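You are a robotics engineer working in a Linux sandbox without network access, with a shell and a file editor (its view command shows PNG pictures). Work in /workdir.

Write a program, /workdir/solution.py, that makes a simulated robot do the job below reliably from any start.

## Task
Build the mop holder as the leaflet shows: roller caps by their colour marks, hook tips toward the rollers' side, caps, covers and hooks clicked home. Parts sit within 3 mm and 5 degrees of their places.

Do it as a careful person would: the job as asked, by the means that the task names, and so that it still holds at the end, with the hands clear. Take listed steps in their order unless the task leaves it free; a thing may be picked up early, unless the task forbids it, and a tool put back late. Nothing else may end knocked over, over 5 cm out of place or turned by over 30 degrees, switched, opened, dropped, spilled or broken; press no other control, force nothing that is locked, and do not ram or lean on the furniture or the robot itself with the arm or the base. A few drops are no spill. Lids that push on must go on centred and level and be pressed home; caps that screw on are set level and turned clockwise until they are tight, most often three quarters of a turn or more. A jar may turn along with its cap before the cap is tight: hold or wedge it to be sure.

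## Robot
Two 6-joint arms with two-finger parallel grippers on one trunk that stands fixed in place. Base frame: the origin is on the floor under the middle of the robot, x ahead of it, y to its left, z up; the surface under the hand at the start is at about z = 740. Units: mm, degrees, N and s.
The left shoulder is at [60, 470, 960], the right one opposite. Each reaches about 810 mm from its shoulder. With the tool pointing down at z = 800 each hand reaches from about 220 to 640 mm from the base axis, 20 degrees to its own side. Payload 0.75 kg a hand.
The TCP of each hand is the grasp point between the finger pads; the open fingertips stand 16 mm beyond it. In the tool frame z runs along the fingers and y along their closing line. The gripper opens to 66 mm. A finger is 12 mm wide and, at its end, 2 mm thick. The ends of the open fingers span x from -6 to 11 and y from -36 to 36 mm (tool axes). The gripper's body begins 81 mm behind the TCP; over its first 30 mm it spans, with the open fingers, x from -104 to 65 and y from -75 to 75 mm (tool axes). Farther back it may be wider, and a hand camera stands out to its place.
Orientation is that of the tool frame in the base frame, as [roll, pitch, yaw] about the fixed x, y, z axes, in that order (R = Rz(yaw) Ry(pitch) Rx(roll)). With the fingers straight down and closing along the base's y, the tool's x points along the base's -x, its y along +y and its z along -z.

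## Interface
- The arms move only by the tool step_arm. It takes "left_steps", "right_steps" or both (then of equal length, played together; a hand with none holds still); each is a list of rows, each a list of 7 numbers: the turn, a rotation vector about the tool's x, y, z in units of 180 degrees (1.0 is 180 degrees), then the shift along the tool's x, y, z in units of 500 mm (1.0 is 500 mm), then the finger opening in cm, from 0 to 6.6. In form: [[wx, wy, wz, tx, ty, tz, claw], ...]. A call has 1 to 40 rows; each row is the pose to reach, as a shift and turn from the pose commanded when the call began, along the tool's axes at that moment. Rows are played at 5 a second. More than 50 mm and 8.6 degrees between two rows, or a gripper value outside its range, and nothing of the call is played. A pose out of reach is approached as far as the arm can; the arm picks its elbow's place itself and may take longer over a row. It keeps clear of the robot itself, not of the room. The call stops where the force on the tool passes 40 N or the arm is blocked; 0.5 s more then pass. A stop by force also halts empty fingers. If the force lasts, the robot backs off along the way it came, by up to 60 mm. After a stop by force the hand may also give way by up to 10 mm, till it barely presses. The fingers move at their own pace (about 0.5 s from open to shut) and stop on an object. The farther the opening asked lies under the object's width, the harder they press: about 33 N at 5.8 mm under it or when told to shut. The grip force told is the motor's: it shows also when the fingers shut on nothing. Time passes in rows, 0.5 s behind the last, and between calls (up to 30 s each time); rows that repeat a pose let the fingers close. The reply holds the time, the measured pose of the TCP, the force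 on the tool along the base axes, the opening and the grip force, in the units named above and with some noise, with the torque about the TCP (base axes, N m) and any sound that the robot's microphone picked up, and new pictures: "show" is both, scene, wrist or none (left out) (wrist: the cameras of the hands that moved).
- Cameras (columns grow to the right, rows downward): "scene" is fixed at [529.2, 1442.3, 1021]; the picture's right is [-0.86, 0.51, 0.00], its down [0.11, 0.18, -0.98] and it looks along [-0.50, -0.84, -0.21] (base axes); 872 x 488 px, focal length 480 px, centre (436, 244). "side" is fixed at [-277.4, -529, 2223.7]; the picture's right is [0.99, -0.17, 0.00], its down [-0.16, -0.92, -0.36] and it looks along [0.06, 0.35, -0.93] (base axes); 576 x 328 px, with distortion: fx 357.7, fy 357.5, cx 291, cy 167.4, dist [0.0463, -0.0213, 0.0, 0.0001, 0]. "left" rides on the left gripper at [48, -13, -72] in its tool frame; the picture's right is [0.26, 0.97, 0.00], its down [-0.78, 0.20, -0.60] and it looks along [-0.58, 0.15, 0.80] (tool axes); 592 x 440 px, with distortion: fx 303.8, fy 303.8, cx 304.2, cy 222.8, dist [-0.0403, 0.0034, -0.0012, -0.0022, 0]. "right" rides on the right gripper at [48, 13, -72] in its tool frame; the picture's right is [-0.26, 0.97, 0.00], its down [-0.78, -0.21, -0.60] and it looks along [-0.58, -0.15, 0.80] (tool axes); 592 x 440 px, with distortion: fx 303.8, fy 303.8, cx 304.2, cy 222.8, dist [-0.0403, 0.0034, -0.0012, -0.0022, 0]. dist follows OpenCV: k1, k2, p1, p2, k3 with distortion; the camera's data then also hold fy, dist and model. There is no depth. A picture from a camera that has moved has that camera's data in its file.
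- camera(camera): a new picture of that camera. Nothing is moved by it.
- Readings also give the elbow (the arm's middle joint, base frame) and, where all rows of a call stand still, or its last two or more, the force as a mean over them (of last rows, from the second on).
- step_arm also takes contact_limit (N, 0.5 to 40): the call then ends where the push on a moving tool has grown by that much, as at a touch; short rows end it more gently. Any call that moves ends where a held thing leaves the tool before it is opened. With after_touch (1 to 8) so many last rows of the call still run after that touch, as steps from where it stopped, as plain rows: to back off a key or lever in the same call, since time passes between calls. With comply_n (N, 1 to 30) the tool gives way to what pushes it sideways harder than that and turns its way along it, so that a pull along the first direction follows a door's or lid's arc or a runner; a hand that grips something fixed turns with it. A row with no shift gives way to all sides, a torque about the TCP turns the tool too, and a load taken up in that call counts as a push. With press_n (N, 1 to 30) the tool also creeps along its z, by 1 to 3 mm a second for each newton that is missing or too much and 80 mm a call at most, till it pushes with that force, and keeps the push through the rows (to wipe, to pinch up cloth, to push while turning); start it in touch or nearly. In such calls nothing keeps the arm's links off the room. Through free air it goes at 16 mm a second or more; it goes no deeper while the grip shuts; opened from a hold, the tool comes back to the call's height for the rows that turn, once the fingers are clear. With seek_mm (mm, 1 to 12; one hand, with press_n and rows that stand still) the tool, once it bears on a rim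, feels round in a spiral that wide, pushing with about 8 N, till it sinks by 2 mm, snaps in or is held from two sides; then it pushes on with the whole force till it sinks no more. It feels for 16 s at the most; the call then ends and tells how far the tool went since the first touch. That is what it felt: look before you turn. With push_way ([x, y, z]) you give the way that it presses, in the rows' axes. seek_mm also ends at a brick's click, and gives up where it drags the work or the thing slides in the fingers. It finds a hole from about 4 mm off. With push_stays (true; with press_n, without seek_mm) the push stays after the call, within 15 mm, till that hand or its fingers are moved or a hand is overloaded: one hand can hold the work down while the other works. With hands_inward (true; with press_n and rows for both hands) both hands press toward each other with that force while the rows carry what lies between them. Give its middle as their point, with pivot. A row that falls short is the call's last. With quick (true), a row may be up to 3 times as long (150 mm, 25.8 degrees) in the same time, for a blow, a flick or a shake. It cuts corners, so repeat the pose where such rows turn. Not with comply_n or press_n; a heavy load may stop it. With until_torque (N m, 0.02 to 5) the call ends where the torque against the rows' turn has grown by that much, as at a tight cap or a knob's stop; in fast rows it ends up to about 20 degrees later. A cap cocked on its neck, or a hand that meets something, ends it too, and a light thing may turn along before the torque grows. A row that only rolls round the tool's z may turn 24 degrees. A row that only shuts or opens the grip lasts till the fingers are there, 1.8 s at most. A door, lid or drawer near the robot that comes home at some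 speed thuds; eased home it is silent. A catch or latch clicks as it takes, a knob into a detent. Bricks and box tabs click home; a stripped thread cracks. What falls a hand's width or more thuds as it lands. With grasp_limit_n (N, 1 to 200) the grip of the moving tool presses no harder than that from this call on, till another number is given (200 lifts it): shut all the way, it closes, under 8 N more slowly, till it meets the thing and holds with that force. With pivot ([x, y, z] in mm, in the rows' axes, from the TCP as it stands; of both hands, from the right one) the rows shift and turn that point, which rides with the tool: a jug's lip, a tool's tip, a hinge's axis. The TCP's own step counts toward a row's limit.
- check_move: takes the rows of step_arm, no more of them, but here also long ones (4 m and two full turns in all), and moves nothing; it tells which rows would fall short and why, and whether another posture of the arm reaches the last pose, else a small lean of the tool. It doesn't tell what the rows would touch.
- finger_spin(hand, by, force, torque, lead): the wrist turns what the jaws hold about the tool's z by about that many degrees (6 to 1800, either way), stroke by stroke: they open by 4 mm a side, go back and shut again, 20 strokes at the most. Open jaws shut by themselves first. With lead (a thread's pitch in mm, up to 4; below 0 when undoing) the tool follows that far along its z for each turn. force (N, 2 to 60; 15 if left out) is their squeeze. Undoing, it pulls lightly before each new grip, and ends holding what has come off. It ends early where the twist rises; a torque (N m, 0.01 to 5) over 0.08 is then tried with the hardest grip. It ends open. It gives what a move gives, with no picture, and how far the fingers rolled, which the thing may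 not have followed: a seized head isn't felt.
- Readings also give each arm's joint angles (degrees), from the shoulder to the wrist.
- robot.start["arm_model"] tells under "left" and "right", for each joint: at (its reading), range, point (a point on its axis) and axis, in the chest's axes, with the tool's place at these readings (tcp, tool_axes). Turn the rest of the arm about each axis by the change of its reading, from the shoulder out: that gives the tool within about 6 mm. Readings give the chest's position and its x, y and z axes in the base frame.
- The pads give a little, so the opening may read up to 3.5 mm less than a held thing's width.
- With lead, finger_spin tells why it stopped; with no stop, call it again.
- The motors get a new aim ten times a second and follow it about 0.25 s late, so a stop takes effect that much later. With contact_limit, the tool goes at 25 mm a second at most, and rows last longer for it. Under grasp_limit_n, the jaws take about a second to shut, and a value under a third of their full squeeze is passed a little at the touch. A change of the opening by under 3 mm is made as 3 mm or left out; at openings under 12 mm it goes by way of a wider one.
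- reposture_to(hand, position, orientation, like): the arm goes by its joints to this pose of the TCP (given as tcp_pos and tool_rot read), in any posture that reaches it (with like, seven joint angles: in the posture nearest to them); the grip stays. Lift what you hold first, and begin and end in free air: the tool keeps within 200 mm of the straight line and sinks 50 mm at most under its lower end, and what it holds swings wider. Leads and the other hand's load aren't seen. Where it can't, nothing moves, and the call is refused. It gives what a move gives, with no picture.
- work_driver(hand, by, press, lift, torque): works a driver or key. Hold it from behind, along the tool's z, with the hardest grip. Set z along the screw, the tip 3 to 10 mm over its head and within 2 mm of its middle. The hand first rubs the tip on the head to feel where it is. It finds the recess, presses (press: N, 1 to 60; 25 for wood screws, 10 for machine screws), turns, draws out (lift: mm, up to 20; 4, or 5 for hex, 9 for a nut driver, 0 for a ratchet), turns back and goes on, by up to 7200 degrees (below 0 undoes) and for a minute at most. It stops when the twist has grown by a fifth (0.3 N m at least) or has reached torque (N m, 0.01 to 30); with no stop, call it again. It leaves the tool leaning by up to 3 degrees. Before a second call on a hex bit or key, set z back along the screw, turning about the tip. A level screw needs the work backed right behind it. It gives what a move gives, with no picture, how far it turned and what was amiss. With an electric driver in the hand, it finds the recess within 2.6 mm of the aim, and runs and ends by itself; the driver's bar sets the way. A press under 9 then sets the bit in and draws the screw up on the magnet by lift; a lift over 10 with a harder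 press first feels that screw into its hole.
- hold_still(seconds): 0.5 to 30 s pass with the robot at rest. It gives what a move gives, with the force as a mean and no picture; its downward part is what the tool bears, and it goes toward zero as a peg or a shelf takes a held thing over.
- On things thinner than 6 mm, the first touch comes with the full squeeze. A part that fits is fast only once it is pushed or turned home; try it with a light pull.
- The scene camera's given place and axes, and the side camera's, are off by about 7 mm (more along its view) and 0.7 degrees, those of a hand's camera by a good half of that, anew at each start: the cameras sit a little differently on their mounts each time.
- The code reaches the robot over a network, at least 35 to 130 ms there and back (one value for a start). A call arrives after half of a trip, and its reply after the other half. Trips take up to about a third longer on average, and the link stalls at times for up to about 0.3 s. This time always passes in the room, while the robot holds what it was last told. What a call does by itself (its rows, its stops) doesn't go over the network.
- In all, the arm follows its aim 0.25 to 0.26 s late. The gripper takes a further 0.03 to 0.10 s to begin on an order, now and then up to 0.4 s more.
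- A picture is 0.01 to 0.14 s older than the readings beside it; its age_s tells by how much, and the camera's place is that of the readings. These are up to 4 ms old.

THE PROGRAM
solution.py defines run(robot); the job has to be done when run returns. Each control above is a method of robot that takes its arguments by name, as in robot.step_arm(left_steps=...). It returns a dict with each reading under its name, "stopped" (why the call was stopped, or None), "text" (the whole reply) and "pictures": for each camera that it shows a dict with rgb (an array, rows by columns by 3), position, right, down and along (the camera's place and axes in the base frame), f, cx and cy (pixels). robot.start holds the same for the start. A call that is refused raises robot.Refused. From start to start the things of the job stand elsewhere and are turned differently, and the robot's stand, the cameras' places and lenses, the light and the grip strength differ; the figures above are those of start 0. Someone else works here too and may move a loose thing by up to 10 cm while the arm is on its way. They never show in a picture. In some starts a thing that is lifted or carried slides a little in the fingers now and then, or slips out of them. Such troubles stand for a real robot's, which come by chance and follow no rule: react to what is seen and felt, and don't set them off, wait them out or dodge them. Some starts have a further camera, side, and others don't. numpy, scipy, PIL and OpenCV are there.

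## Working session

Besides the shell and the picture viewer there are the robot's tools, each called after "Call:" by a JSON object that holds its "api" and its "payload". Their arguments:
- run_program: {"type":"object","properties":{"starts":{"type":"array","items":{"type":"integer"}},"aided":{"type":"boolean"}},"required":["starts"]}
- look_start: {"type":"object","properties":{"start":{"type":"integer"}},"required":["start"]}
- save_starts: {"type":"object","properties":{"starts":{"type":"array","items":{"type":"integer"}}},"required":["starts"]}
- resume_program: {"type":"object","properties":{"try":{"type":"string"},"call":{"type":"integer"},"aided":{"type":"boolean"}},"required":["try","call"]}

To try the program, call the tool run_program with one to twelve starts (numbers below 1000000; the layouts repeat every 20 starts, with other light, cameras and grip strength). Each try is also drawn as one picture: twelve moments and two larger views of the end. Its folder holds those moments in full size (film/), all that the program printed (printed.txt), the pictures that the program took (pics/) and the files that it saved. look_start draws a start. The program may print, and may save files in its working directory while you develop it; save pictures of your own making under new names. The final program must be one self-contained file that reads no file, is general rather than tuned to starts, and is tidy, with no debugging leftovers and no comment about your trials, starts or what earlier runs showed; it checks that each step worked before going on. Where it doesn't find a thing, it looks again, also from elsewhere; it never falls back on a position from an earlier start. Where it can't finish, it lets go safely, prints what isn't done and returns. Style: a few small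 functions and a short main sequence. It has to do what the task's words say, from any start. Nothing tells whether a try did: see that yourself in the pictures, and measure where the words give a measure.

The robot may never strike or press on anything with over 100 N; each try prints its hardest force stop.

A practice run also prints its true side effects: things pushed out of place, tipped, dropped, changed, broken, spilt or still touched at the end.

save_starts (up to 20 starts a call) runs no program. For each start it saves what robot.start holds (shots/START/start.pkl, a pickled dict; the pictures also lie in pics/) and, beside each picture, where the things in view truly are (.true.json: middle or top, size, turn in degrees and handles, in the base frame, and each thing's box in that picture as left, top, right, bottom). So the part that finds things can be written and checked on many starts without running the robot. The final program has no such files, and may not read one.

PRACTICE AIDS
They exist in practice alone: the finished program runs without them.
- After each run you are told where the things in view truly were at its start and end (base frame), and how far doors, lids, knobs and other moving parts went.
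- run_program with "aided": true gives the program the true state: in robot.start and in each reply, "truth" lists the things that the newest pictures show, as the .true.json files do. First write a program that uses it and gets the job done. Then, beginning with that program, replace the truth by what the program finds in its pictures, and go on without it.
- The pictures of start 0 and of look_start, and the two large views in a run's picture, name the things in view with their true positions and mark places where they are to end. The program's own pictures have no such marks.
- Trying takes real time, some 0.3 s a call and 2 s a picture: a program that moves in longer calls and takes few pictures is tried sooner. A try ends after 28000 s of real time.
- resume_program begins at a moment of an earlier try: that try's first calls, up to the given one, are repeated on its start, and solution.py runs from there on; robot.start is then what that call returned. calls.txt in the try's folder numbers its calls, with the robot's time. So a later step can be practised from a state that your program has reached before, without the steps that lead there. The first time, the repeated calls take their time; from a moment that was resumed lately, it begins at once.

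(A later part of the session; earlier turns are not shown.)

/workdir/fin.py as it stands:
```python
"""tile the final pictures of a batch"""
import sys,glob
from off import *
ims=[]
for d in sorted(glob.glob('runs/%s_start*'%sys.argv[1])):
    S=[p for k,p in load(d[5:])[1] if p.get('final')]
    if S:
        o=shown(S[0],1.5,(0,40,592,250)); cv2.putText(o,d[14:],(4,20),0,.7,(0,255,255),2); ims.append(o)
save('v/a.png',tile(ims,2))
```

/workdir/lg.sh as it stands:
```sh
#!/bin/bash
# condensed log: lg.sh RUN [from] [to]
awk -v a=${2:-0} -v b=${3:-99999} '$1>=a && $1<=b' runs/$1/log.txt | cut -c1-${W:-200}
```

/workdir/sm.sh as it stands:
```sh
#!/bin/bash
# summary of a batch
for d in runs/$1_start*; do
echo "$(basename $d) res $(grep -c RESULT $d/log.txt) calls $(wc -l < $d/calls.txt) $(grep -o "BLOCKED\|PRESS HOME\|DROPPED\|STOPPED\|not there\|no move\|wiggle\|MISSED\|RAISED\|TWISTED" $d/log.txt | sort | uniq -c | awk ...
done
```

Call:
{"api": "run_program", "payload": {"starts": [114,115,116,117,118,119,120,121,122,123,127,131]}}

```text
start 114: the program ran to its end; ended at 1476 s after 1063 calls; force stops 0; side effects: none; picture: runs/029_start114/film.png
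truly, at the start (base frame, mm): mop holder plate middle [506.0, -24.0, 763.0], turned 51.0 degrees; rubber roller middle [388.0, 390.0, 756.0], turned 90.0 degrees; rubber roller middle [387.0, 340.0, 756.0], turned 90.0 degrees; rubber roller middle [387.0, 290.0, 756.0], turned 90.0 degrees; rubber roller middle [448.0, 390.0, 756.0], turned 90.0 degrees; rubber roller middle [447.0, 340.0, 756.0], turned 90.0 degrees; rubber roller middle [427.0, 225.0, 752.0], turned -39.0 degrees; spirit level middle [595.0, -347.0, 751.0], turned 22.0 degrees; red roller cap middle [600.0, 405.0, 752.0], turned -60.0 degrees; red roller cap middle [530.0, 409.0, 752.0], turned 57.0 degrees; blue roller cap middle [605.0, 270.0, 752.0], turned 68.0 degrees; blue roller cap middle [513.0, 293.0, 752.0], turned -143.0 degrees; green roller cap middle [587.0, 339.0, 752.0], turned 90.0 degrees; green roller cap middle [527.0, 339.0, 752.0], turned 90.0 degrees; cloth hook middle [416.0, -357.0, 755.0], turned -55.0 degrees; cloth hook middle [398.0, -413.0, 755.0], turned 144.0 degrees
truly, at the end (base frame, mm): mop holder plate middle [428.0, -19.0, 763.0], turned 90.0 degrees; rubber roller middle [417.0, 71.0, 764.0], turned 30.0 degrees; rubber roller middle [417.0, 121.0, 764.0], turned 60.0 degrees; rubber roller middle [416.0, 5.0, 764.0], turned -1.0 degrees; rubber roller middle [416.0, -45.0, 764.0], turned -29.0 degrees; rubber roller middle [415.0, -109.0, 764.0], turned 31.0 degrees; rubber roller middle [416.0, -160.0, 764.0], turned -68.0 degrees; spirit level middle [404.0, 38.0, 759.0], turned 90.0 degrees; red roller cap middle [415.0, -159.0, 784.0], turned -45.0 degrees; red roller cap middle [416.0, -109.0, 784.0], turned -108.0 degrees; blue roller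 cap middle [416.0, 6.0, 784.0], turned 97.0 degrees; blue roller cap middle [416.0, -44.0, 784.0], turned 127.0 degrees; green roller cap middle [417.0, 121.0, 784.0], turned 59.0 degrees; green roller cap middle [416.0, 71.0, 784.0], turned 61.0 degrees; cloth hook middle [455.0, 38.0, 774.0], turned 90.0 degrees; cloth hook middle [456.0, 153.0, 774.0], turned 90.0 degrees

start 115: the program ran to its end; ended at 1355 s after 999 calls; force stops 0; side effects: none; picture: runs/029_start115/film.png
truly, at the start (base frame, mm): mop holder plate middle [484.0, -84.0, 763.0], turned -76.0 degrees; rubber roller middle [340.0, 325.0, 756.0], turned 90.0 degrees; rubber roller middle [318.0, 284.0, 756.0], turned 93.0 degrees; rubber roller middle [328.0, 229.0, 756.0], turned 147.0 degrees; rubber roller middle [400.0, 325.0, 756.0], turned 90.0 degrees; rubber roller middle [400.0, 275.0, 756.0], turned 90.0 degrees; rubber roller middle [400.0, 225.0, 756.0], turned 90.0 degrees; spirit level middle [544.0, -439.0, 751.0], turned -139.0 degrees; red roller cap middle [573.0, 340.0, 752.0], turned -41.0 degrees; red roller cap middle [446.0, 334.0, 752.0], turned 67.0 degrees; blue roller cap middle [511.0, 174.0, 748.0], turned 179.0 degrees; blue roller cap middle [450.0, 204.0, 752.0], turned -6.0 degrees; green roller cap middle [566.0, 248.0, 752.0], turned -77.0 degrees; green roller cap middle [480.0, 275.0, 752.0], turned 90.0 degrees; cloth hook middle [356.0, -403.0, 755.0], turned -110.0 degrees; cloth hook middle [347.0, -482.0, 755.0], turned -173.0 degrees
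truly, at the end (base frame, mm): mop holder plate middle [389.0, -63.0, 763.0], turned -88.0 degrees; rubber roller middle [405.0, -203.0, 764.0], turned 16.0 degrees; rubber roller middle [404.0, -153.0, 764.0], turned 170.0 degrees; rubber roller middle [396.0, 77.0, 764.0], turned 135.0 degrees; rubber roller middle [400.0, -38.0, 764.0], turned 137.0 degrees; rubber roller middle [398.0, 27.0, 764.0], turned 63.0 degrees; rubber roller middle [401.0, -87.0, 764.0], turned 91.0 degrees; spirit level middle [415.0, -119.0, 759.0], turned -88.0 degrees; red roller cap middle [398.0, 28.0, 784.0], turned -11.0 degrees; red roller cap middle [397.0, 78.0, 784.0], turned 69.0 degrees; blue roller cap middle [400.0, -37.0, 784.0], turned -150.0 degrees; blue roller cap middle [402.0, -87.0, 784.0], turned 25.0 degrees; green roller cap middle [405.0, -202.0, 784.0], turned -136.0 degrees; green roller cap middle [404.0, -152.0, 784.0], turned 46.0 degrees; cloth hook middle [360.0, -6.0, 774.0], turned -88.0 degrees; cloth hook middle [367.0, -236.0, 774.0], turned -90.0 degrees

start 116: the program ran to its end; ended at 3735 s after 2606 calls; force stops 1, the hardest at 40 N; side effects: none; picture: runs/029_start116/film.png
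truly, at the start (base frame, mm): mop holder plate middle [541.0, -78.0, 763.0], turned -105.0 degrees; rubber roller middle [347.0, 306.0, 756.0], turned 92.0 degrees; rubber roller middle [349.0, 256.0, 756.0], turned 92.0 degrees; rubber roller middle [350.0, 206.0, 756.0], turned 92.0 degrees; rubber roller middle [407.0, 308.0, 756.0], turned 92.0 degrees; rubber roller middle [408.0, 258.0, 756.0], turned 92.0 degrees; rubber roller middle [436.0, 217.0, 756.0], turned 96.0 degrees; spirit level middle [451.0, -475.0, 751.0], turned 7.0 degrees; red roller cap middle [546.0, 314.0, 752.0], turned 92.0 degrees; red roller cap middle [477.0, 304.0, 752.0], turned -11.0 degrees; blue roller cap middle [591.0, 234.0, 752.0], turned 163.0 degrees; blue roller cap middle [490.0, 212.0, 752.0], turned 92.0 degrees; green roller cap middle [535.0, 277.0, 752.0], turned 97.0 degrees; green roller cap middle [488.0, 262.0, 752.0], turned 92.0 degrees; cloth hook middle [361.0, -362.0, 755.0], turned -12.0 degrees; cloth hook middle [387.0, -471.0, 755.0], turned 64.0 degrees
truly, at the end (base frame, mm): mop holder plate middle [477.0, 58.0, 763.0], turned -87.0 degrees; rubber roller middle [494.0, -31.0, 764.0], turned 45.0 degrees; rubber roller middle [491.0, 34.0, 764.0], turned 82.0 degrees; rubber roller middle [488.0, 84.0, 764.0], turned -23.0 degrees; rubber roller middle [496.0, -81.0, 764.0], turned -6.0 degrees; rubber roller middle [483.0, 199.0, 764.0], turned 81.0 degrees; rubber roller middle [427.0, -295.0, 752.0], turned 59.0 degrees; spirit level middle [505.0, 3.0, 759.0], turned 93.0 degrees; red roller cap middle [561.0, 420.0, 752.0], turned 92.0 degrees; red roller cap middle [491.0, 411.0, 752.0], turned -11.0 degrees; blue roller cap middle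 [605.0, 339.0, 752.0], turned 163.0 degrees; blue roller cap middle [505.0, 318.0, 752.0], turned 92.0 degrees; green roller cap middle [549.0, 384.0, 752.0], turned 96.0 degrees; green roller cap middle [503.0, 368.0, 752.0], turned 92.0 degrees; cloth hook middle [361.0, -362.0, 755.0], turned -30.0 degrees; cloth hook middle [387.0, -471.0, 755.0], turned 53.0 degrees
Not done: no roller could be mounted

start 117: the program ran to its end; ended at 1509 s after 1080 calls; force stops 0; side effects: none; picture: runs/029_start117/film.png
truly, at the start (base frame, mm): mop holder plate middle [595.0, -73.0, 763.0], turned -90.0 degrees; rubber roller middle [391.0, 332.0, 756.0], turned 89.0 degrees; rubber roller middle [391.0, 282.0, 756.0], turned 89.0 degrees; rubber roller middle [390.0, 232.0, 756.0], turned 89.0 degrees; rubber roller middle [451.0, 331.0, 756.0], turned 89.0 degrees; rubber roller middle [451.0, 281.0, 756.0], turned 89.0 degrees; rubber roller middle [450.0, 231.0, 756.0], turned 89.0 degrees; spirit level middle [605.0, -425.0, 751.0], turned -78.0 degrees; red roller cap middle [633.0, 304.0, 752.0], turned 180.0 degrees; red roller cap middle [499.0, 322.0, 752.0], turned -70.0 degrees; blue roller cap middle [629.0, 251.0, 752.0], turned 0.0 degrees; blue roller cap middle [508.0, 177.0, 748.0], turned -124.0 degrees; green roller cap middle [591.0, 280.0, 752.0], turned 89.0 degrees; green roller cap middle [531.0, 280.0, 752.0], turned 89.0 degrees; cloth hook middle [396.0, -385.0, 766.0], turned -84.0 degrees; cloth hook middle [396.0, -465.0, 766.0], turned -100.0 degrees
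truly, at the end (base frame, mm): mop holder plate middle [436.0, -66.0, 763.0], turned -89.0 degrees; rubber roller middle [450.0, -205.0, 764.0], turned 14.0 degrees; rubber roller middle [449.0, -156.0, 764.0], turned 46.0 degrees; rubber roller middle [448.0, -90.0, 764.0], turned 75.0 degrees; rubber roller middle [447.0, -41.0, 764.0], turned -44.0 degrees; rubber roller middle [446.0, 24.0, 764.0], turned 120.0 degrees; rubber roller middle [445.0, 75.0, 764.0], turned 76.0 degrees; spirit level middle [461.0, -123.0, 759.0], turned -89.0 degrees; red roller cap middle [446.0, 24.0, 784.0], turned 149.0 degrees; red roller cap middle [446.0, 74.0, 784.0], turned -99.0 degrees; blue roller cap middle [447.0, -41.0, 784.0], turned -59.0 degrees; blue roller cap middle [448.0, -91.0, 784.0], turned -109.0 degrees; green roller cap middle [450.0, -206.0, 784.0], turned -120.0 degrees; green roller cap middle [449.0, -156.0, 784.0], turned -43.0 degrees; cloth hook middle [408.0, -9.0, 774.0], turned -89.0 degrees; cloth hook middle [406.0, 106.0, 774.0], turned -89.0 degrees

start 118: the program ran to its end; ended at 1377 s after 1012 calls; force stops 0; side effects: none; picture: runs/029_start118/film.png
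truly, at the start (base frame, mm): mop holder plate middle [542.0, -34.0, 763.0], turned -94.0 degrees; rubber roller middle [333.0, 389.0, 756.0], turned 89.0 degrees; rubber roller middle [332.0, 339.0, 756.0], turned 89.0 degrees; rubber roller middle [336.0, 297.0, 756.0], turned 172.0 degrees; rubber roller middle [393.0, 388.0, 756.0], turned 89.0 degrees; rubber roller middle [392.0, 338.0, 756.0], turned 89.0 degrees; rubber roller middle [391.0, 288.0, 756.0], turned 89.0 degrees; spirit level middle [527.0, -414.0, 751.0], turned 81.0 degrees; red roller cap middle [571.0, 405.0, 752.0], turned -87.0 degrees; red roller cap middle [437.0, 404.0, 752.0], turned -23.0 degrees; blue roller cap middle [534.0, 265.0, 752.0], turned -154.0 degrees; blue roller cap middle [481.0, 236.0, 748.0], turned 28.0 degrees; green roller cap middle [576.0, 337.0, 752.0], turned -48.0 degrees; green roller cap middle [444.0, 328.0, 752.0], turned -14.0 degrees; cloth hook middle [353.0, -355.0, 755.0], turned -8.0 degrees; cloth hook middle [386.0, -403.0, 755.0], turned 39.0 degrees
truly, at the end (base frame, mm): mop holder plate middle [382.0, -6.0, 763.0], turned -88.0 degrees; rubber roller middle [397.0, -146.0, 764.0], turned 31.0 degrees; rubber roller middle [391.0, 84.0, 764.0], turned 60.0 degrees; rubber roller middle [396.0, -96.0, 764.0], turned 130.0 degrees; rubber roller middle [394.0, -31.0, 764.0], turned 136.0 degrees; rubber roller middle [393.0, 19.0, 764.0], turned 107.0 degrees; rubber roller middle [389.0, 134.0, 764.0], turned 75.0 degrees; spirit level middle [407.0, -63.0, 759.0], turned 92.0 degrees; red roller cap middle [391.0, 84.0, 784.0], turned -116.0 degrees; red roller cap middle [389.0, 134.0, 784.0], turned 24.0 degrees; blue roller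 cap middle [393.0, 19.0, 784.0], turned -121.0 degrees; blue roller cap middle [394.0, -31.0, 784.0], turned 60.0 degrees; green roller cap middle [396.0, -95.0, 784.0], turned -122.0 degrees; green roller cap middle [398.0, -145.0, 784.0], turned 156.0 degrees; cloth hook middle [357.0, -64.0, 774.0], turned -88.0 degrees; cloth hook middle [353.0, 51.0, 774.0], turned -89.0 degrees

start 119: the program ran to its end; ended at 1465 s after 1082 calls; force stops 0; side effects: none; picture: runs/029_start119/film.png
truly, at the start (base frame, mm): mop holder plate middle [507.0, -28.0, 763.0], turned -87.0 degrees; rubber roller middle [290.0, 375.0, 756.0], turned 90.0 degrees; rubber roller middle [290.0, 325.0, 756.0], turned 90.0 degrees; rubber roller middle [290.0, 275.0, 756.0], turned 90.0 degrees; rubber roller middle [350.0, 375.0, 756.0], turned 90.0 degrees; rubber roller middle [350.0, 325.0, 756.0], turned 90.0 degrees; rubber roller middle [327.0, 224.0, 752.0], turned -85.0 degrees; spirit level middle [345.0, -444.0, 751.0], turned 159.0 degrees; red roller cap middle [514.0, 365.0, 752.0], turned -136.0 degrees; red roller cap middle [440.0, 396.0, 752.0], turned -25.0 degrees; blue roller cap middle [521.0, 259.0, 752.0], turned 93.0 degrees; blue roller cap middle [430.0, 275.0, 752.0], turned 90.0 degrees; green roller cap middle [531.0, 312.0, 752.0], turned -157.0 degrees; green roller cap middle [403.0, 331.0, 752.0], turned 21.0 degrees; cloth hook middle [286.0, -303.0, 755.0], turned 19.0 degrees; cloth hook middle [296.0, -415.0, 766.0], turned -100.0 degrees
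truly, at the end (base frame, mm): mop holder plate middle [367.0, -16.0, 763.0], turned -89.0 degrees; rubber roller middle [382.0, -156.0, 764.0], turned 107.0 degrees; rubber roller middle [381.0, -106.0, 764.0], turned 33.0 degrees; rubber roller middle [377.0, 74.0, 764.0], turned 76.0 degrees; rubber roller middle [380.0, -41.0, 764.0], turned 166.0 degrees; rubber roller middle [375.0, 124.0, 764.0], turned 76.0 degrees; rubber roller middle [379.0, 9.0, 764.0], turned -53.0 degrees; spirit level middle [393.0, -73.0, 759.0], turned -89.0 degrees; red roller cap middle [376.0, 124.0, 784.0], turned -164.0 degrees; red roller cap middle [377.0, 74.0, 784.0], turned 7.0 degrees; blue roller cap middle [380.0, -41.0, 784.0], turned 111.0 degrees; blue roller cap middle [378.0, 9.0, 784.0], turned 61.0 degrees; green roller cap middle [383.0, -156.0, 784.0], turned 129.0 degrees; green roller cap middle [381.0, -106.0, 784.0], turned -37.0 degrees; cloth hook middle [342.0, -75.0, 774.0], turned -90.0 degrees; cloth hook middle [336.0, 155.0, 774.0], turned -88.0 degrees

start 120: the program ran to its end; ended at 1477 s after 1009 calls; force stops 0; side effects: none; picture: runs/029_start120/film.png
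truly, at the start (base frame, mm): mop holder plate middle [427.0, -80.0, 763.0], turned -94.0 degrees; rubber roller middle [290.0, 325.0, 756.0], turned 90.0 degrees; rubber roller middle [290.0, 275.0, 756.0], turned 90.0 degrees; rubber roller middle [290.0, 225.0, 756.0], turned 90.0 degrees; rubber roller middle [365.0, 342.0, 756.0], turned 143.0 degrees; rubber roller middle [335.0, 276.0, 756.0], turned 8.0 degrees; rubber roller middle [350.0, 225.0, 756.0], turned 90.0 degrees; spirit level middle [444.0, -530.0, 747.0], turned 176.0 degrees; red roller cap middle [490.0, 325.0, 752.0], turned 90.0 degrees; red roller cap middle [430.0, 325.0, 752.0], turned 90.0 degrees; blue roller cap middle [495.0, 176.0, 748.0], turned 105.0 degrees; blue roller cap middle [400.0, 213.0, 752.0], turned -95.0 degrees; green roller cap middle [524.0, 270.0, 752.0], turned -152.0 degrees; green roller cap middle [430.0, 275.0, 752.0], turned 90.0 degrees; cloth hook middle [310.0, -377.0, 755.0], turned -173.0 degrees; cloth hook middle [297.0, -437.0, 755.0], turned -122.0 degrees
truly, at the end (base frame, mm): mop holder plate middle [369.0, -73.0, 763.0], turned -90.0 degrees; rubber roller middle [382.0, -213.0, 764.0], turned 58.0 degrees; rubber roller middle [382.0, -163.0, 764.0], turned 31.0 degrees; rubber roller middle [381.0, 66.0, 764.0], turned 91.0 degrees; rubber roller middle [381.0, -48.0, 764.0], turned 9.0 degrees; rubber roller middle [381.0, -98.0, 764.0], turned 113.0 degrees; rubber roller middle [380.0, 17.0, 764.0], turned 75.0 degrees; spirit level middle [393.0, -130.0, 759.0], turned -90.0 degrees; red roller cap middle [381.0, 67.0, 784.0], turned 60.0 degrees; red roller cap middle [381.0, 17.0, 784.0], turned 46.0 degrees; blue roller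 cap middle [381.0, -48.0, 784.0], turned 135.0 degrees; blue roller cap middle [381.0, -98.0, 784.0], turned -64.0 degrees; green roller cap middle [382.0, -213.0, 784.0], turned 148.0 degrees; green roller cap middle [382.0, -163.0, 784.0], turned 32.0 degrees; cloth hook middle [343.0, -246.0, 774.0], turned -91.0 degrees; cloth hook middle [343.0, -131.0, 774.0], turned -91.0 degrees

start 121: the program ran to its end; ended at 1188 s after 871 calls; force stops 0; side effects: none; picture: runs/029_start121/film.png
truly, at the start (base frame, mm): mop holder plate middle [548.0, 15.0, 763.0], turned -100.0 degrees; rubber roller middle [319.0, 407.0, 756.0], turned 63.0 degrees; rubber roller middle [340.0, 350.0, 756.0], turned 97.0 degrees; rubber roller middle [346.0, 301.0, 756.0], turned 97.0 degrees; rubber roller middle [422.0, 408.0, 756.0], turned 103.0 degrees; rubber roller middle [400.0, 358.0, 756.0], turned 97.0 degrees; rubber roller middle [406.0, 308.0, 756.0], turned 97.0 degrees; spirit level middle [535.0, -268.0, 751.0], turned -19.0 degrees; red roller cap middle [533.0, 424.0, 752.0], turned 97.0 degrees; red roller cap middle [473.0, 417.0, 752.0], turned 97.0 degrees; blue roller cap middle [511.0, 330.0, 752.0], turned -149.0 degrees; blue roller cap middle [466.0, 306.0, 752.0], turned 162.0 degrees; green roller cap middle [566.0, 383.0, 752.0], turned -136.0 degrees; green roller cap middle [481.0, 381.0, 752.0], turned -160.0 degrees; cloth hook middle [330.0, -292.0, 766.0], turned -82.0 degrees; cloth hook middle [333.0, -372.0, 766.0], turned -98.0 degrees
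truly, at the end (base frame, mm): mop holder plate middle [375.0, 17.0, 763.0], turned -91.0 degrees; rubber roller middle [385.0, -123.0, 764.0], turned 141.0 degrees; rubber roller middle [385.0, -73.0, 764.0], turned -75.0 degrees; rubber roller middle [387.0, -9.0, 764.0], turned 7.0 degrees; rubber roller middle [390.0, 156.0, 764.0], turned 74.0 degrees; rubber roller middle [388.0, 41.0, 764.0], turned 66.0 degrees; rubber roller middle [389.0, 106.0, 764.0], turned 77.0 degrees; spirit level middle [398.0, -41.0, 759.0], turned 89.0 degrees; red roller cap middle [390.0, 156.0, 784.0], turned 53.0 degrees; red roller cap middle [389.0, 106.0, 784.0], turned 53.0 degrees; blue roller cap middle [387.0, -8.0, 784.0], turned 151.0 degrees; blue roller cap middle [388.0, 41.0, 784.0], turned 131.0 degrees; green roller cap middle [386.0, -73.0, 784.0], turned 120.0 degrees; green roller cap middle [385.0, -123.0, 784.0], turned 125.0 degrees; cloth hook middle [352.0, 190.0, 774.0], turned -91.0 degrees; cloth hook middle [350.0, 75.0, 774.0], turned -92.0 degrees

start 122: the program ran to its end; ended at 1299 s after 951 calls; force stops 0; side effects: none; picture: runs/029_start122/film.png
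truly, at the start (base frame, mm): mop holder plate middle [475.0, -92.0, 763.0], turned -78.0 degrees; rubber roller middle [316.0, 311.0, 756.0], turned -2.0 degrees; rubber roller middle [339.0, 267.0, 756.0], turned 96.0 degrees; rubber roller middle [323.0, 199.0, 756.0], turned 37.0 degrees; rubber roller middle [393.0, 323.0, 756.0], turned 96.0 degrees; rubber roller middle [398.0, 273.0, 756.0], turned 96.0 degrees; rubber roller middle [404.0, 224.0, 756.0], turned 96.0 degrees; spirit level middle [535.0, -502.0, 751.0], turned -94.0 degrees; red roller cap middle [550.0, 323.0, 752.0], turned -148.0 degrees; red roller cap middle [472.0, 332.0, 752.0], turned 96.0 degrees; blue roller cap middle [543.0, 239.0, 752.0], turned 96.0 degrees; blue roller cap middle [441.0, 243.0, 752.0], turned -2.0 degrees; green roller cap middle [580.0, 277.0, 752.0], turned 97.0 degrees; green roller cap middle [478.0, 282.0, 752.0], turned 96.0 degrees; cloth hook middle [340.0, -396.0, 755.0], turned 21.0 degrees; cloth hook middle [350.0, -453.0, 755.0], turned -149.0 degrees
truly, at the end (base frame, mm): mop holder plate middle [382.0, -73.0, 763.0], turned -90.0 degrees; rubber roller middle [395.0, -213.0, 764.0], turned 73.0 degrees; rubber roller middle [394.0, 67.0, 764.0], turned 83.0 degrees; rubber roller middle [394.0, -163.0, 764.0], turned 36.0 degrees; rubber roller middle [394.0, -48.0, 764.0], turned -9.0 degrees; rubber roller middle [394.0, -98.0, 764.0], turned 13.0 degrees; rubber roller middle [393.0, 18.0, 764.0], turned 81.0 degrees; spirit level middle [407.0, -130.0, 759.0], turned -90.0 degrees; red roller cap middle [394.0, 17.0, 784.0], turned -179.0 degrees; red roller cap middle [393.0, 67.0, 784.0], turned 66.0 degrees; blue roller cap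 middle [394.0, -48.0, 784.0], turned 50.0 degrees; blue roller cap middle [394.0, -98.0, 784.0], turned -48.0 degrees; green roller cap middle [394.0, -213.0, 784.0], turned 37.0 degrees; green roller cap middle [394.0, -163.0, 784.0], turned 36.0 degrees; cloth hook middle [355.0, -15.0, 774.0], turned -90.0 degrees; cloth hook middle [356.0, -245.0, 774.0], turned -91.0 degrees

start 123: the program ran to its end; ended at 1447 s after 1019 calls; force stops 0; side effects: none; picture: runs/029_start123/film.png
truly, at the start (base frame, mm): mop holder plate middle [491.0, -85.0, 763.0], turned 65.0 degrees; rubber roller middle [333.0, 314.0, 756.0], turned 91.0 degrees; rubber roller middle [334.0, 264.0, 756.0], turned 91.0 degrees; rubber roller middle [312.0, 207.0, 756.0], turned 156.0 degrees; rubber roller middle [421.0, 320.0, 756.0], turned 64.0 degrees; rubber roller middle [394.0, 264.0, 756.0], turned 91.0 degrees; rubber roller middle [430.0, 213.0, 756.0], turned -13.0 degrees; spirit level middle [539.0, -507.0, 751.0], turned 179.0 degrees; red roller cap middle [575.0, 329.0, 752.0], turned 44.0 degrees; red roller cap middle [501.0, 327.0, 752.0], turned -108.0 degrees; blue roller cap middle [573.0, 217.0, 752.0], turned 85.0 degrees; blue roller cap middle [474.0, 215.0, 752.0], turned 91.0 degrees; green roller cap middle [562.0, 264.0, 752.0], turned -114.0 degrees; green roller cap middle [474.0, 265.0, 752.0], turned 91.0 degrees; cloth hook middle [372.0, -371.0, 755.0], turned 81.0 degrees; cloth hook middle [380.0, -472.0, 755.0], turned -18.0 degrees
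truly, at the end (base frame, mm): mop holder plate middle [378.0, -80.0, 763.0], turned 91.0 degrees; rubber roller middle [363.0, 59.0, 764.0], turned 77.0 degrees; rubber roller middle [364.0, 10.0, 764.0], turned -163.0 degrees; rubber roller middle [366.0, -56.0, 764.0], turned 81.0 degrees; rubber roller middle [367.0, -105.0, 764.0], turned -70.0 degrees; rubber roller middle [370.0, -221.0, 764.0], turned 32.0 degrees; rubber roller middle [369.0, -171.0, 764.0], turned -57.0 degrees; spirit level middle [353.0, -24.0, 759.0], turned -89.0 degrees; red roller cap middle [369.0, -171.0, 784.0], turned -74.0 degrees; red roller cap middle [370.0, -221.0, 784.0], turned -139.0 degrees; blue roller cap middle [367.0, -106.0, 784.0], turned 12.0 degrees; blue roller cap middle [366.0, -56.0, 784.0], turned 15.0 degrees; green roller cap middle [364.0, 9.0, 784.0], turned -159.0 degrees; green roller cap middle [363.0, 59.0, 784.0], turned 76.0 degrees; cloth hook middle [410.0, -252.0, 774.0], turned 91.0 degrees; cloth hook middle [407.0, -137.0, 774.0], turned 91.0 degrees

start 127: the program ran to its end; ended at 2131 s after 1400 calls; force stops 2, the hardest at 41 N; side effects: none; picture: runs/029_start127/film.png
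truly, at the start (base frame, mm): mop holder plate middle [573.0, 15.0, 763.0], turned -105.0 degrees; rubber roller middle [375.0, 429.0, 756.0], turned 90.0 degrees; rubber roller middle [375.0, 379.0, 756.0], turned 90.0 degrees; rubber roller middle [366.0, 276.0, 752.0], turned 57.0 degrees; rubber roller middle [435.0, 429.0, 756.0], turned 90.0 degrees; rubber roller middle [435.0, 379.0, 756.0], turned 90.0 degrees; rubber roller middle [441.0, 337.0, 756.0], turned 176.0 degrees; spirit level middle [600.0, -275.0, 751.0], turned 15.0 degrees; red roller cap middle [568.0, 450.0, 752.0], turned 179.0 degrees; red roller cap middle [515.0, 429.0, 752.0], turned 90.0 degrees; blue roller cap middle [610.0, 329.0, 752.0], turned 118.0 degrees; blue roller cap middle [499.0, 339.0, 752.0], turned -100.0 degrees; green roller cap middle [617.0, 385.0, 752.0], turned 97.0 degrees; green roller cap middle [515.0, 379.0, 752.0], turned 90.0 degrees; cloth hook middle [415.0, -321.0, 755.0], turned 141.0 degrees; cloth hook middle [378.0, -392.0, 755.0], turned -174.0 degrees
truly, at the end (base frame, mm): mop holder plate middle [417.0, 48.0, 763.0], turned -86.0 degrees; rubber roller middle [439.0, -91.0, 764.0], turned 34.0 degrees; rubber roller middle [420.0, 189.0, 764.0], turned 63.0 degrees; rubber roller middle [436.0, -41.0, 764.0], turned -103.0 degrees; rubber roller middle [431.0, 24.0, 764.0], turned -11.0 degrees; rubber roller middle [424.0, 139.0, 764.0], turned 63.0 degrees; rubber roller middle [427.0, 74.0, 764.0], turned 150.0 degrees; spirit level middle [445.0, -8.0, 759.0], turned 94.0 degrees; red roller cap middle [423.0, 139.0, 784.0], turned 141.0 degrees; red roller cap middle [420.0, 189.0, 784.0], turned 48.0 degrees; blue roller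 cap middle [431.0, 24.0, 784.0], turned 79.0 degrees; blue roller cap middle [428.0, 74.0, 784.0], turned -125.0 degrees; green roller cap middle [439.0, -91.0, 784.0], turned 26.0 degrees; green roller cap middle [436.0, -41.0, 784.0], turned 6.0 degrees; cloth hook middle [379.0, 218.0, 774.0], turned -87.0 degrees; cloth hook middle [387.0, 104.0, 774.0], turned -88.0 degrees

start 131: the program ran to its end; ended at 1284 s after 932 calls; force stops 0; side effects: none; picture: runs/029_start131/film.png
truly, at the start (base frame, mm): mop holder plate middle [435.0, -35.0, 763.0], turned -84.0 degrees; rubber roller middle [302.0, 397.0, 756.0], turned -26.0 degrees; rubber roller middle [313.0, 335.0, 756.0], turned 92.0 degrees; rubber roller middle [344.0, 273.0, 756.0], turned 117.0 degrees; rubber roller middle [404.0, 388.0, 756.0], turned -24.0 degrees; rubber roller middle [373.0, 337.0, 756.0], turned 92.0 degrees; rubber roller middle [405.0, 284.0, 756.0], turned -175.0 degrees; spirit level middle [384.0, -309.0, 751.0], turned -20.0 degrees; red roller cap middle [512.0, 391.0, 752.0], turned 92.0 degrees; red roller cap middle [452.0, 389.0, 752.0], turned 92.0 degrees; blue roller cap middle [497.0, 243.0, 748.0], turned -38.0 degrees; blue roller cap middle [455.0, 289.0, 752.0], turned 92.0 degrees; green roller cap middle [513.0, 341.0, 752.0], turned 92.0 degrees; green roller cap middle [453.0, 339.0, 752.0], turned 92.0 degrees; cloth hook middle [296.0, -335.0, 766.0], turned -84.0 degrees; cloth hook middle [296.0, -415.0, 766.0], turned -100.0 degrees
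truly, at the end (base frame, mm): mop holder plate middle [366.0, -18.0, 763.0], turned -92.0 degrees; rubber roller middle [373.0, -159.0, 764.0], turned 123.0 degrees; rubber roller middle [374.0, -109.0, 764.0], turned 31.0 degrees; rubber roller middle [379.0, 6.0, 764.0], turned 161.0 degrees; rubber roller middle [377.0, -44.0, 764.0], turned 19.0 degrees; rubber roller middle [384.0, 121.0, 764.0], turned 75.0 degrees; rubber roller middle [382.0, 71.0, 764.0], turned 153.0 degrees; spirit level middle [388.0, -77.0, 759.0], turned 88.0 degrees; red roller cap middle [384.0, 121.0, 784.0], turned 60.0 degrees; red roller cap middle [382.0, 71.0, 784.0], turned 45.0 degrees; blue roller cap middle [377.0, -44.0, 784.0], turned 170.0 degrees; blue roller cap middle [379.0, 6.0, 784.0], turned 45.0 degrees; green roller cap middle [374.0, -109.0, 784.0], turned 105.0 degrees; green roller cap middle [372.0, -159.0, 784.0], turned 15.0 degrees; cloth hook middle [346.0, 155.0, 774.0], turned -91.0 degrees; cloth hook middle [341.0, 40.0, 774.0], turned -94.0 degrees
```

```bash
cd /workdir && ./sm.sh 029 && python3 fin.py 029
```

```text
029_start114 res 19 calls 1063  BLOCKED=3  MISSED=1  PRESS HOME=1  no move=10  not there=4  wiggle=17  
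029_start115 res 19 calls 999  not there=1  wiggle=3  
029_start116 res 6 calls 2606  BLOCKED=81  DROPPED=1  STOPPED=1  no move=1  not there=1  wiggle=325  Not done: no roller could be mounted;
029_start117 res 19 calls 1080  MISSED=1  PRESS HOME=1  no move=24  wiggle=2  
029_start118 res 19 calls 1012  MISSED=3  RAISED=4  no move=1  not there=5  wiggle=3  
029_start119 res 19 calls 1082  PRESS HOME=3  wiggle=6  
029_start120 res 19 calls 1009  MISSED=1  no move=1  not there=4  wiggle=4  
029_start121 res 19 calls 871  not there=1  wiggle=5  
029_start122 res 19 calls 951  not there=2  wiggle=4  
029_start123 res 19 calls 1019  PRESS HOME=5  wiggle=2  
029_start127 res 19 calls 1400  BLOCKED=4  PRESS HOME=2  RAISED=1  STOPPED=3  no move=21  not there=16  wiggle=22  
029_start131 res 19 calls 932  wiggle=4  
```

View /workdir/v/a.png

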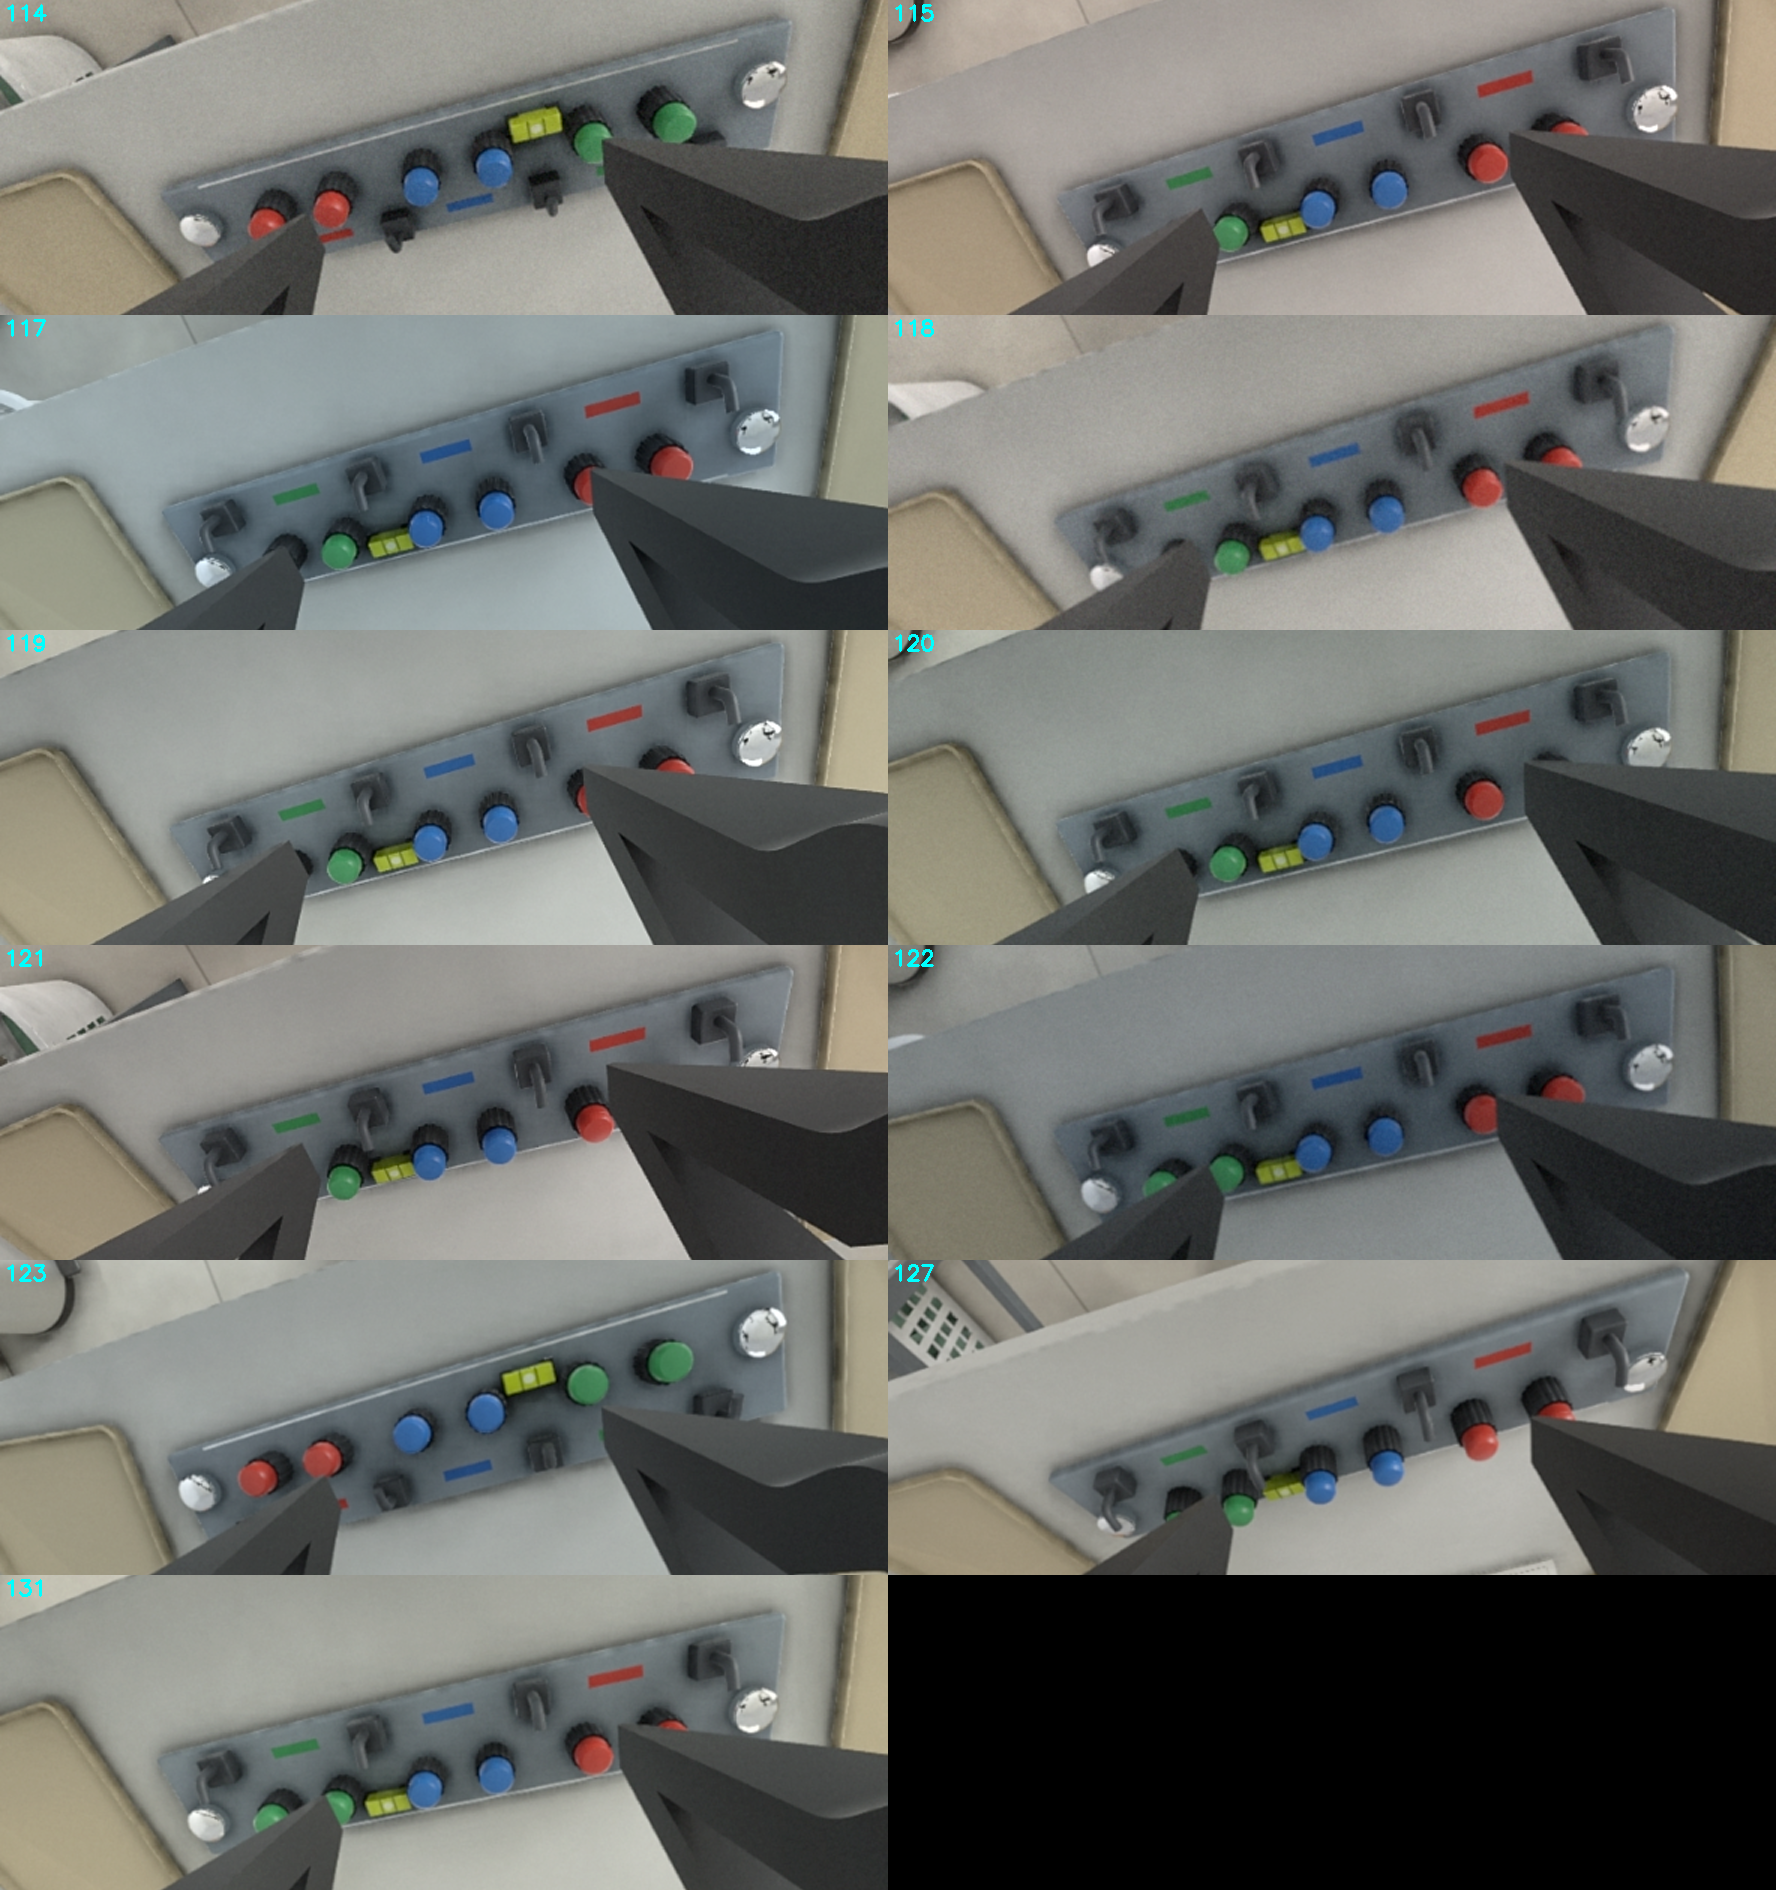

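```bash
cd /workdir && ./lg.sh 029_start116 0 420 | grep -v "lower\|push" | cut -c1-170 | awk '$1>140' | head -120
```

```text
 157    plate 304 0.90 [385.3 -80.5 -89.4] [ 0.2 -0.2 -0.1]
 157    RESULT roller ok
 157 roller [-90.  12.] left cost 2.7 from [437.3 218.1 742.7] to [396.3   9.6 752. ] FINAL lean 10.0 10.0 yaw -30.0 -59.4
 159    sees ro(437,217)93/95 re(476,305)78/95 bl(491,213)81/77 st(402,301)0/0?
 167    pick [ 0.7  0.5 -1. ] excess 0.1 
 170    in hand 68 0.85 0.90 0.71 0.14 [-0.3  0.1  0.4  0.   0.   0. ] 
 170    plate 204 0.83 [385.4 -80.8 -89.4] [ 0.1 -0.2 -0. ]
 181       wiggle 0.5 [ 1.1 -0.3 17.5]
 194    plate 423 0.90 [387.2 -81.5 -89.6] [ 1.8 -0.8 -0.2]
 194    RESULT roller ok
 194 roller [-25.  12.] left cost 9.7 from [351.5 207.6 742.8] to [399.  -56.4 752. ] FINAL lean 29.9 30.0 yaw 60.0 -59.6
 196    sees ro(351,207)87/96 st(345,247)0/0?
 201    pick [-0.1 -0.5  0.8] excess 0.1 
 204    in hand 75 0.93 0.99 0.19 0.18 [-0.5  0.2  0.7  0.   0.2 -0. ] 
 204    plate 248 1.00 [387.  -81.6 -89.6] [-0.1 -0.1 -0. ]
 231    plate 317 0.84 [387.  -82.5 -89.6] [ 0.  -0.8  0. ]
 231    RESULT roller ok
 231 roller [25. 12.] left cost 21.7 from [349.3 258.1 743.5] to [307.   0. 740.]  lean 5.0 5.0 yaw -30.0 -60.0
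 234    sees ro(347,307)95/96 ro(349,257)97/96
 239    pick [ 0.3 -0.1  0.4] excess 0.1 
 242    in hand 69 0.87 0.84 0.59 0.19 [-0.3  0.2  0.2  0.1 -0.  -0. ] 
 249    down -0.2
 253    sees ro(307,0)90/98
 253 roller [25. 12.] right cost 1.3 from [307.3   0.  739.9] to [ 399.2 -107.4  752. ] FINAL lean 5.0 5.0 yaw 60.0 75.4
 257    sees ro(307,0)98/97
 262    pick [0.3 0.5 0.4] excess 0.1 
 265    in hand 57 0.79 0.92 0.68 0.16 [-0.5 -0.1  0.2 -0.  -0.   0. ] 
 265    plate 276 0.95 [387.1 -82.4 -89.5] [0.1 0.1 0.1]
 288    plate 420 0.89 [387.8 -81.2 -89.6] [ 0.7  1.1 -0. ]
 288    RESULT roller ok
 288 roller [90. 12.] left cost 21.9 from [347.5 307.7 742.6] to [307.   0. 740.]  lean -0.0 0.0 yaw -30.0 -60.0
 292    sees ro(347,308)99/96 ro(406,310)94/93 re(473,306)70/83 st(478,267)0/0?
 296    pick [ 0.8 -0.2  0.1] excess 0.1 
 299    in hand 63 0.81 0.87 0.84 0.39 [-0.6  0.1  0.6  0.  -0.1 -0. ] 
 306    down 0.1
 310    sees ro(306,0)91/98
 310 roller [90. 12.] right cost 0.4 from [306.5   0.4 739.8] to [ 400.5 -171.2  752. ] FINAL lean 5.0 5.0 yaw 60.0 45.4
 314    sees ro(306,0)98/97
 320    pick [-0.4  0.5 -0.5] excess 0.1 
 323    in hand 57 0.78 0.82 0.62 0.13 [-0.8 -0.2  0.  -0.  -0.   0. ] 
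 323    plate 262 0.97 [387.8 -81.2 -89.6] [-0.  0.  0.]
 345    plate 393 0.90 [388.7 -80.6 -89.5] [0.9 0.7 0. ]
 345    RESULT roller ok
 345 roller [140.  12.] left cost 20.9 from [406.7 310.5 742.8] to [307.   0. 740.]  lean 5.0 5.0 yaw -30.0 -60.0
 349    sees ro(406,310)92/96 re(473,306)70/93 bl(488,214)77/69? gr(486,264)70/83 st(527,318)0/0? st(519,284)0/0?
 354    pick [-0.1 -0.6  1. ] excess 0.1 
 357    in hand 68 0.87 0.91 0.64 0.19 [-0.8  0.2  0.4  0.  -0.  -0. ] 
 364    down -0.3
 368    sees ro(307,0)91/98
 368 roller [140.  12.] right cost 0.4 from [307.2  -0.1 739.7] to [ 401.9 -220.4  752. ] FINAL lean 5.0 5.0 yaw 60.0 30.5
 372    sees ro(307,0)98/97
 376    pick [-0.6 -0.1 -0.5] excess 0.1 
 379    in hand 58 0.84 0.86 0.64 0.09 [-1.  -0.2  0.1  0.   0.   0. ] 
 379    plate 208 0.89 [388.6 -80.3 -89.5] [-0.1  0.2  0. ]
 390 DROPPED [ 401.7 -219.9  782.2]
 393    sees ho_(422,-378)89/96 co(511,-369)75/85 st(401,-197)0/0? st(417,-184)0/0? st(413,-231)0/0?
 393 no move for roller
 396    sees ro(397,44)90/79 ro(398,-5)80/80
 396 roller [140.  12.] right cost 7.7 from [398.2  -5.4 752. ] to [ 401.8 -220.2  752. ] FINAL lean 15.0 15.0 yaw 75.0 120.5
 399    sees ro(398,-6)76/75 ro(398,42)80/79?
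 402    pick [-0.5  0.2  0.7] excess -0.3 
 405    in hand 51 0.71 0.77 0.28 0.29 [-0.2 -0.1  0.7 -0.   0.  -0. ] 
 405    plate 225 0.85 [386.8 -95.8 -89.8] [ -1.8 -15.5  -0.3]
 407    in hand 47 0.64 0.76 0.31 0.38 [-0.2  0.1  0.4  0.   0.  -0. ] 
 407    plate 206 0.84 [386.6 -95.7 -89.8] [-0.2  0.1  0. ]
```

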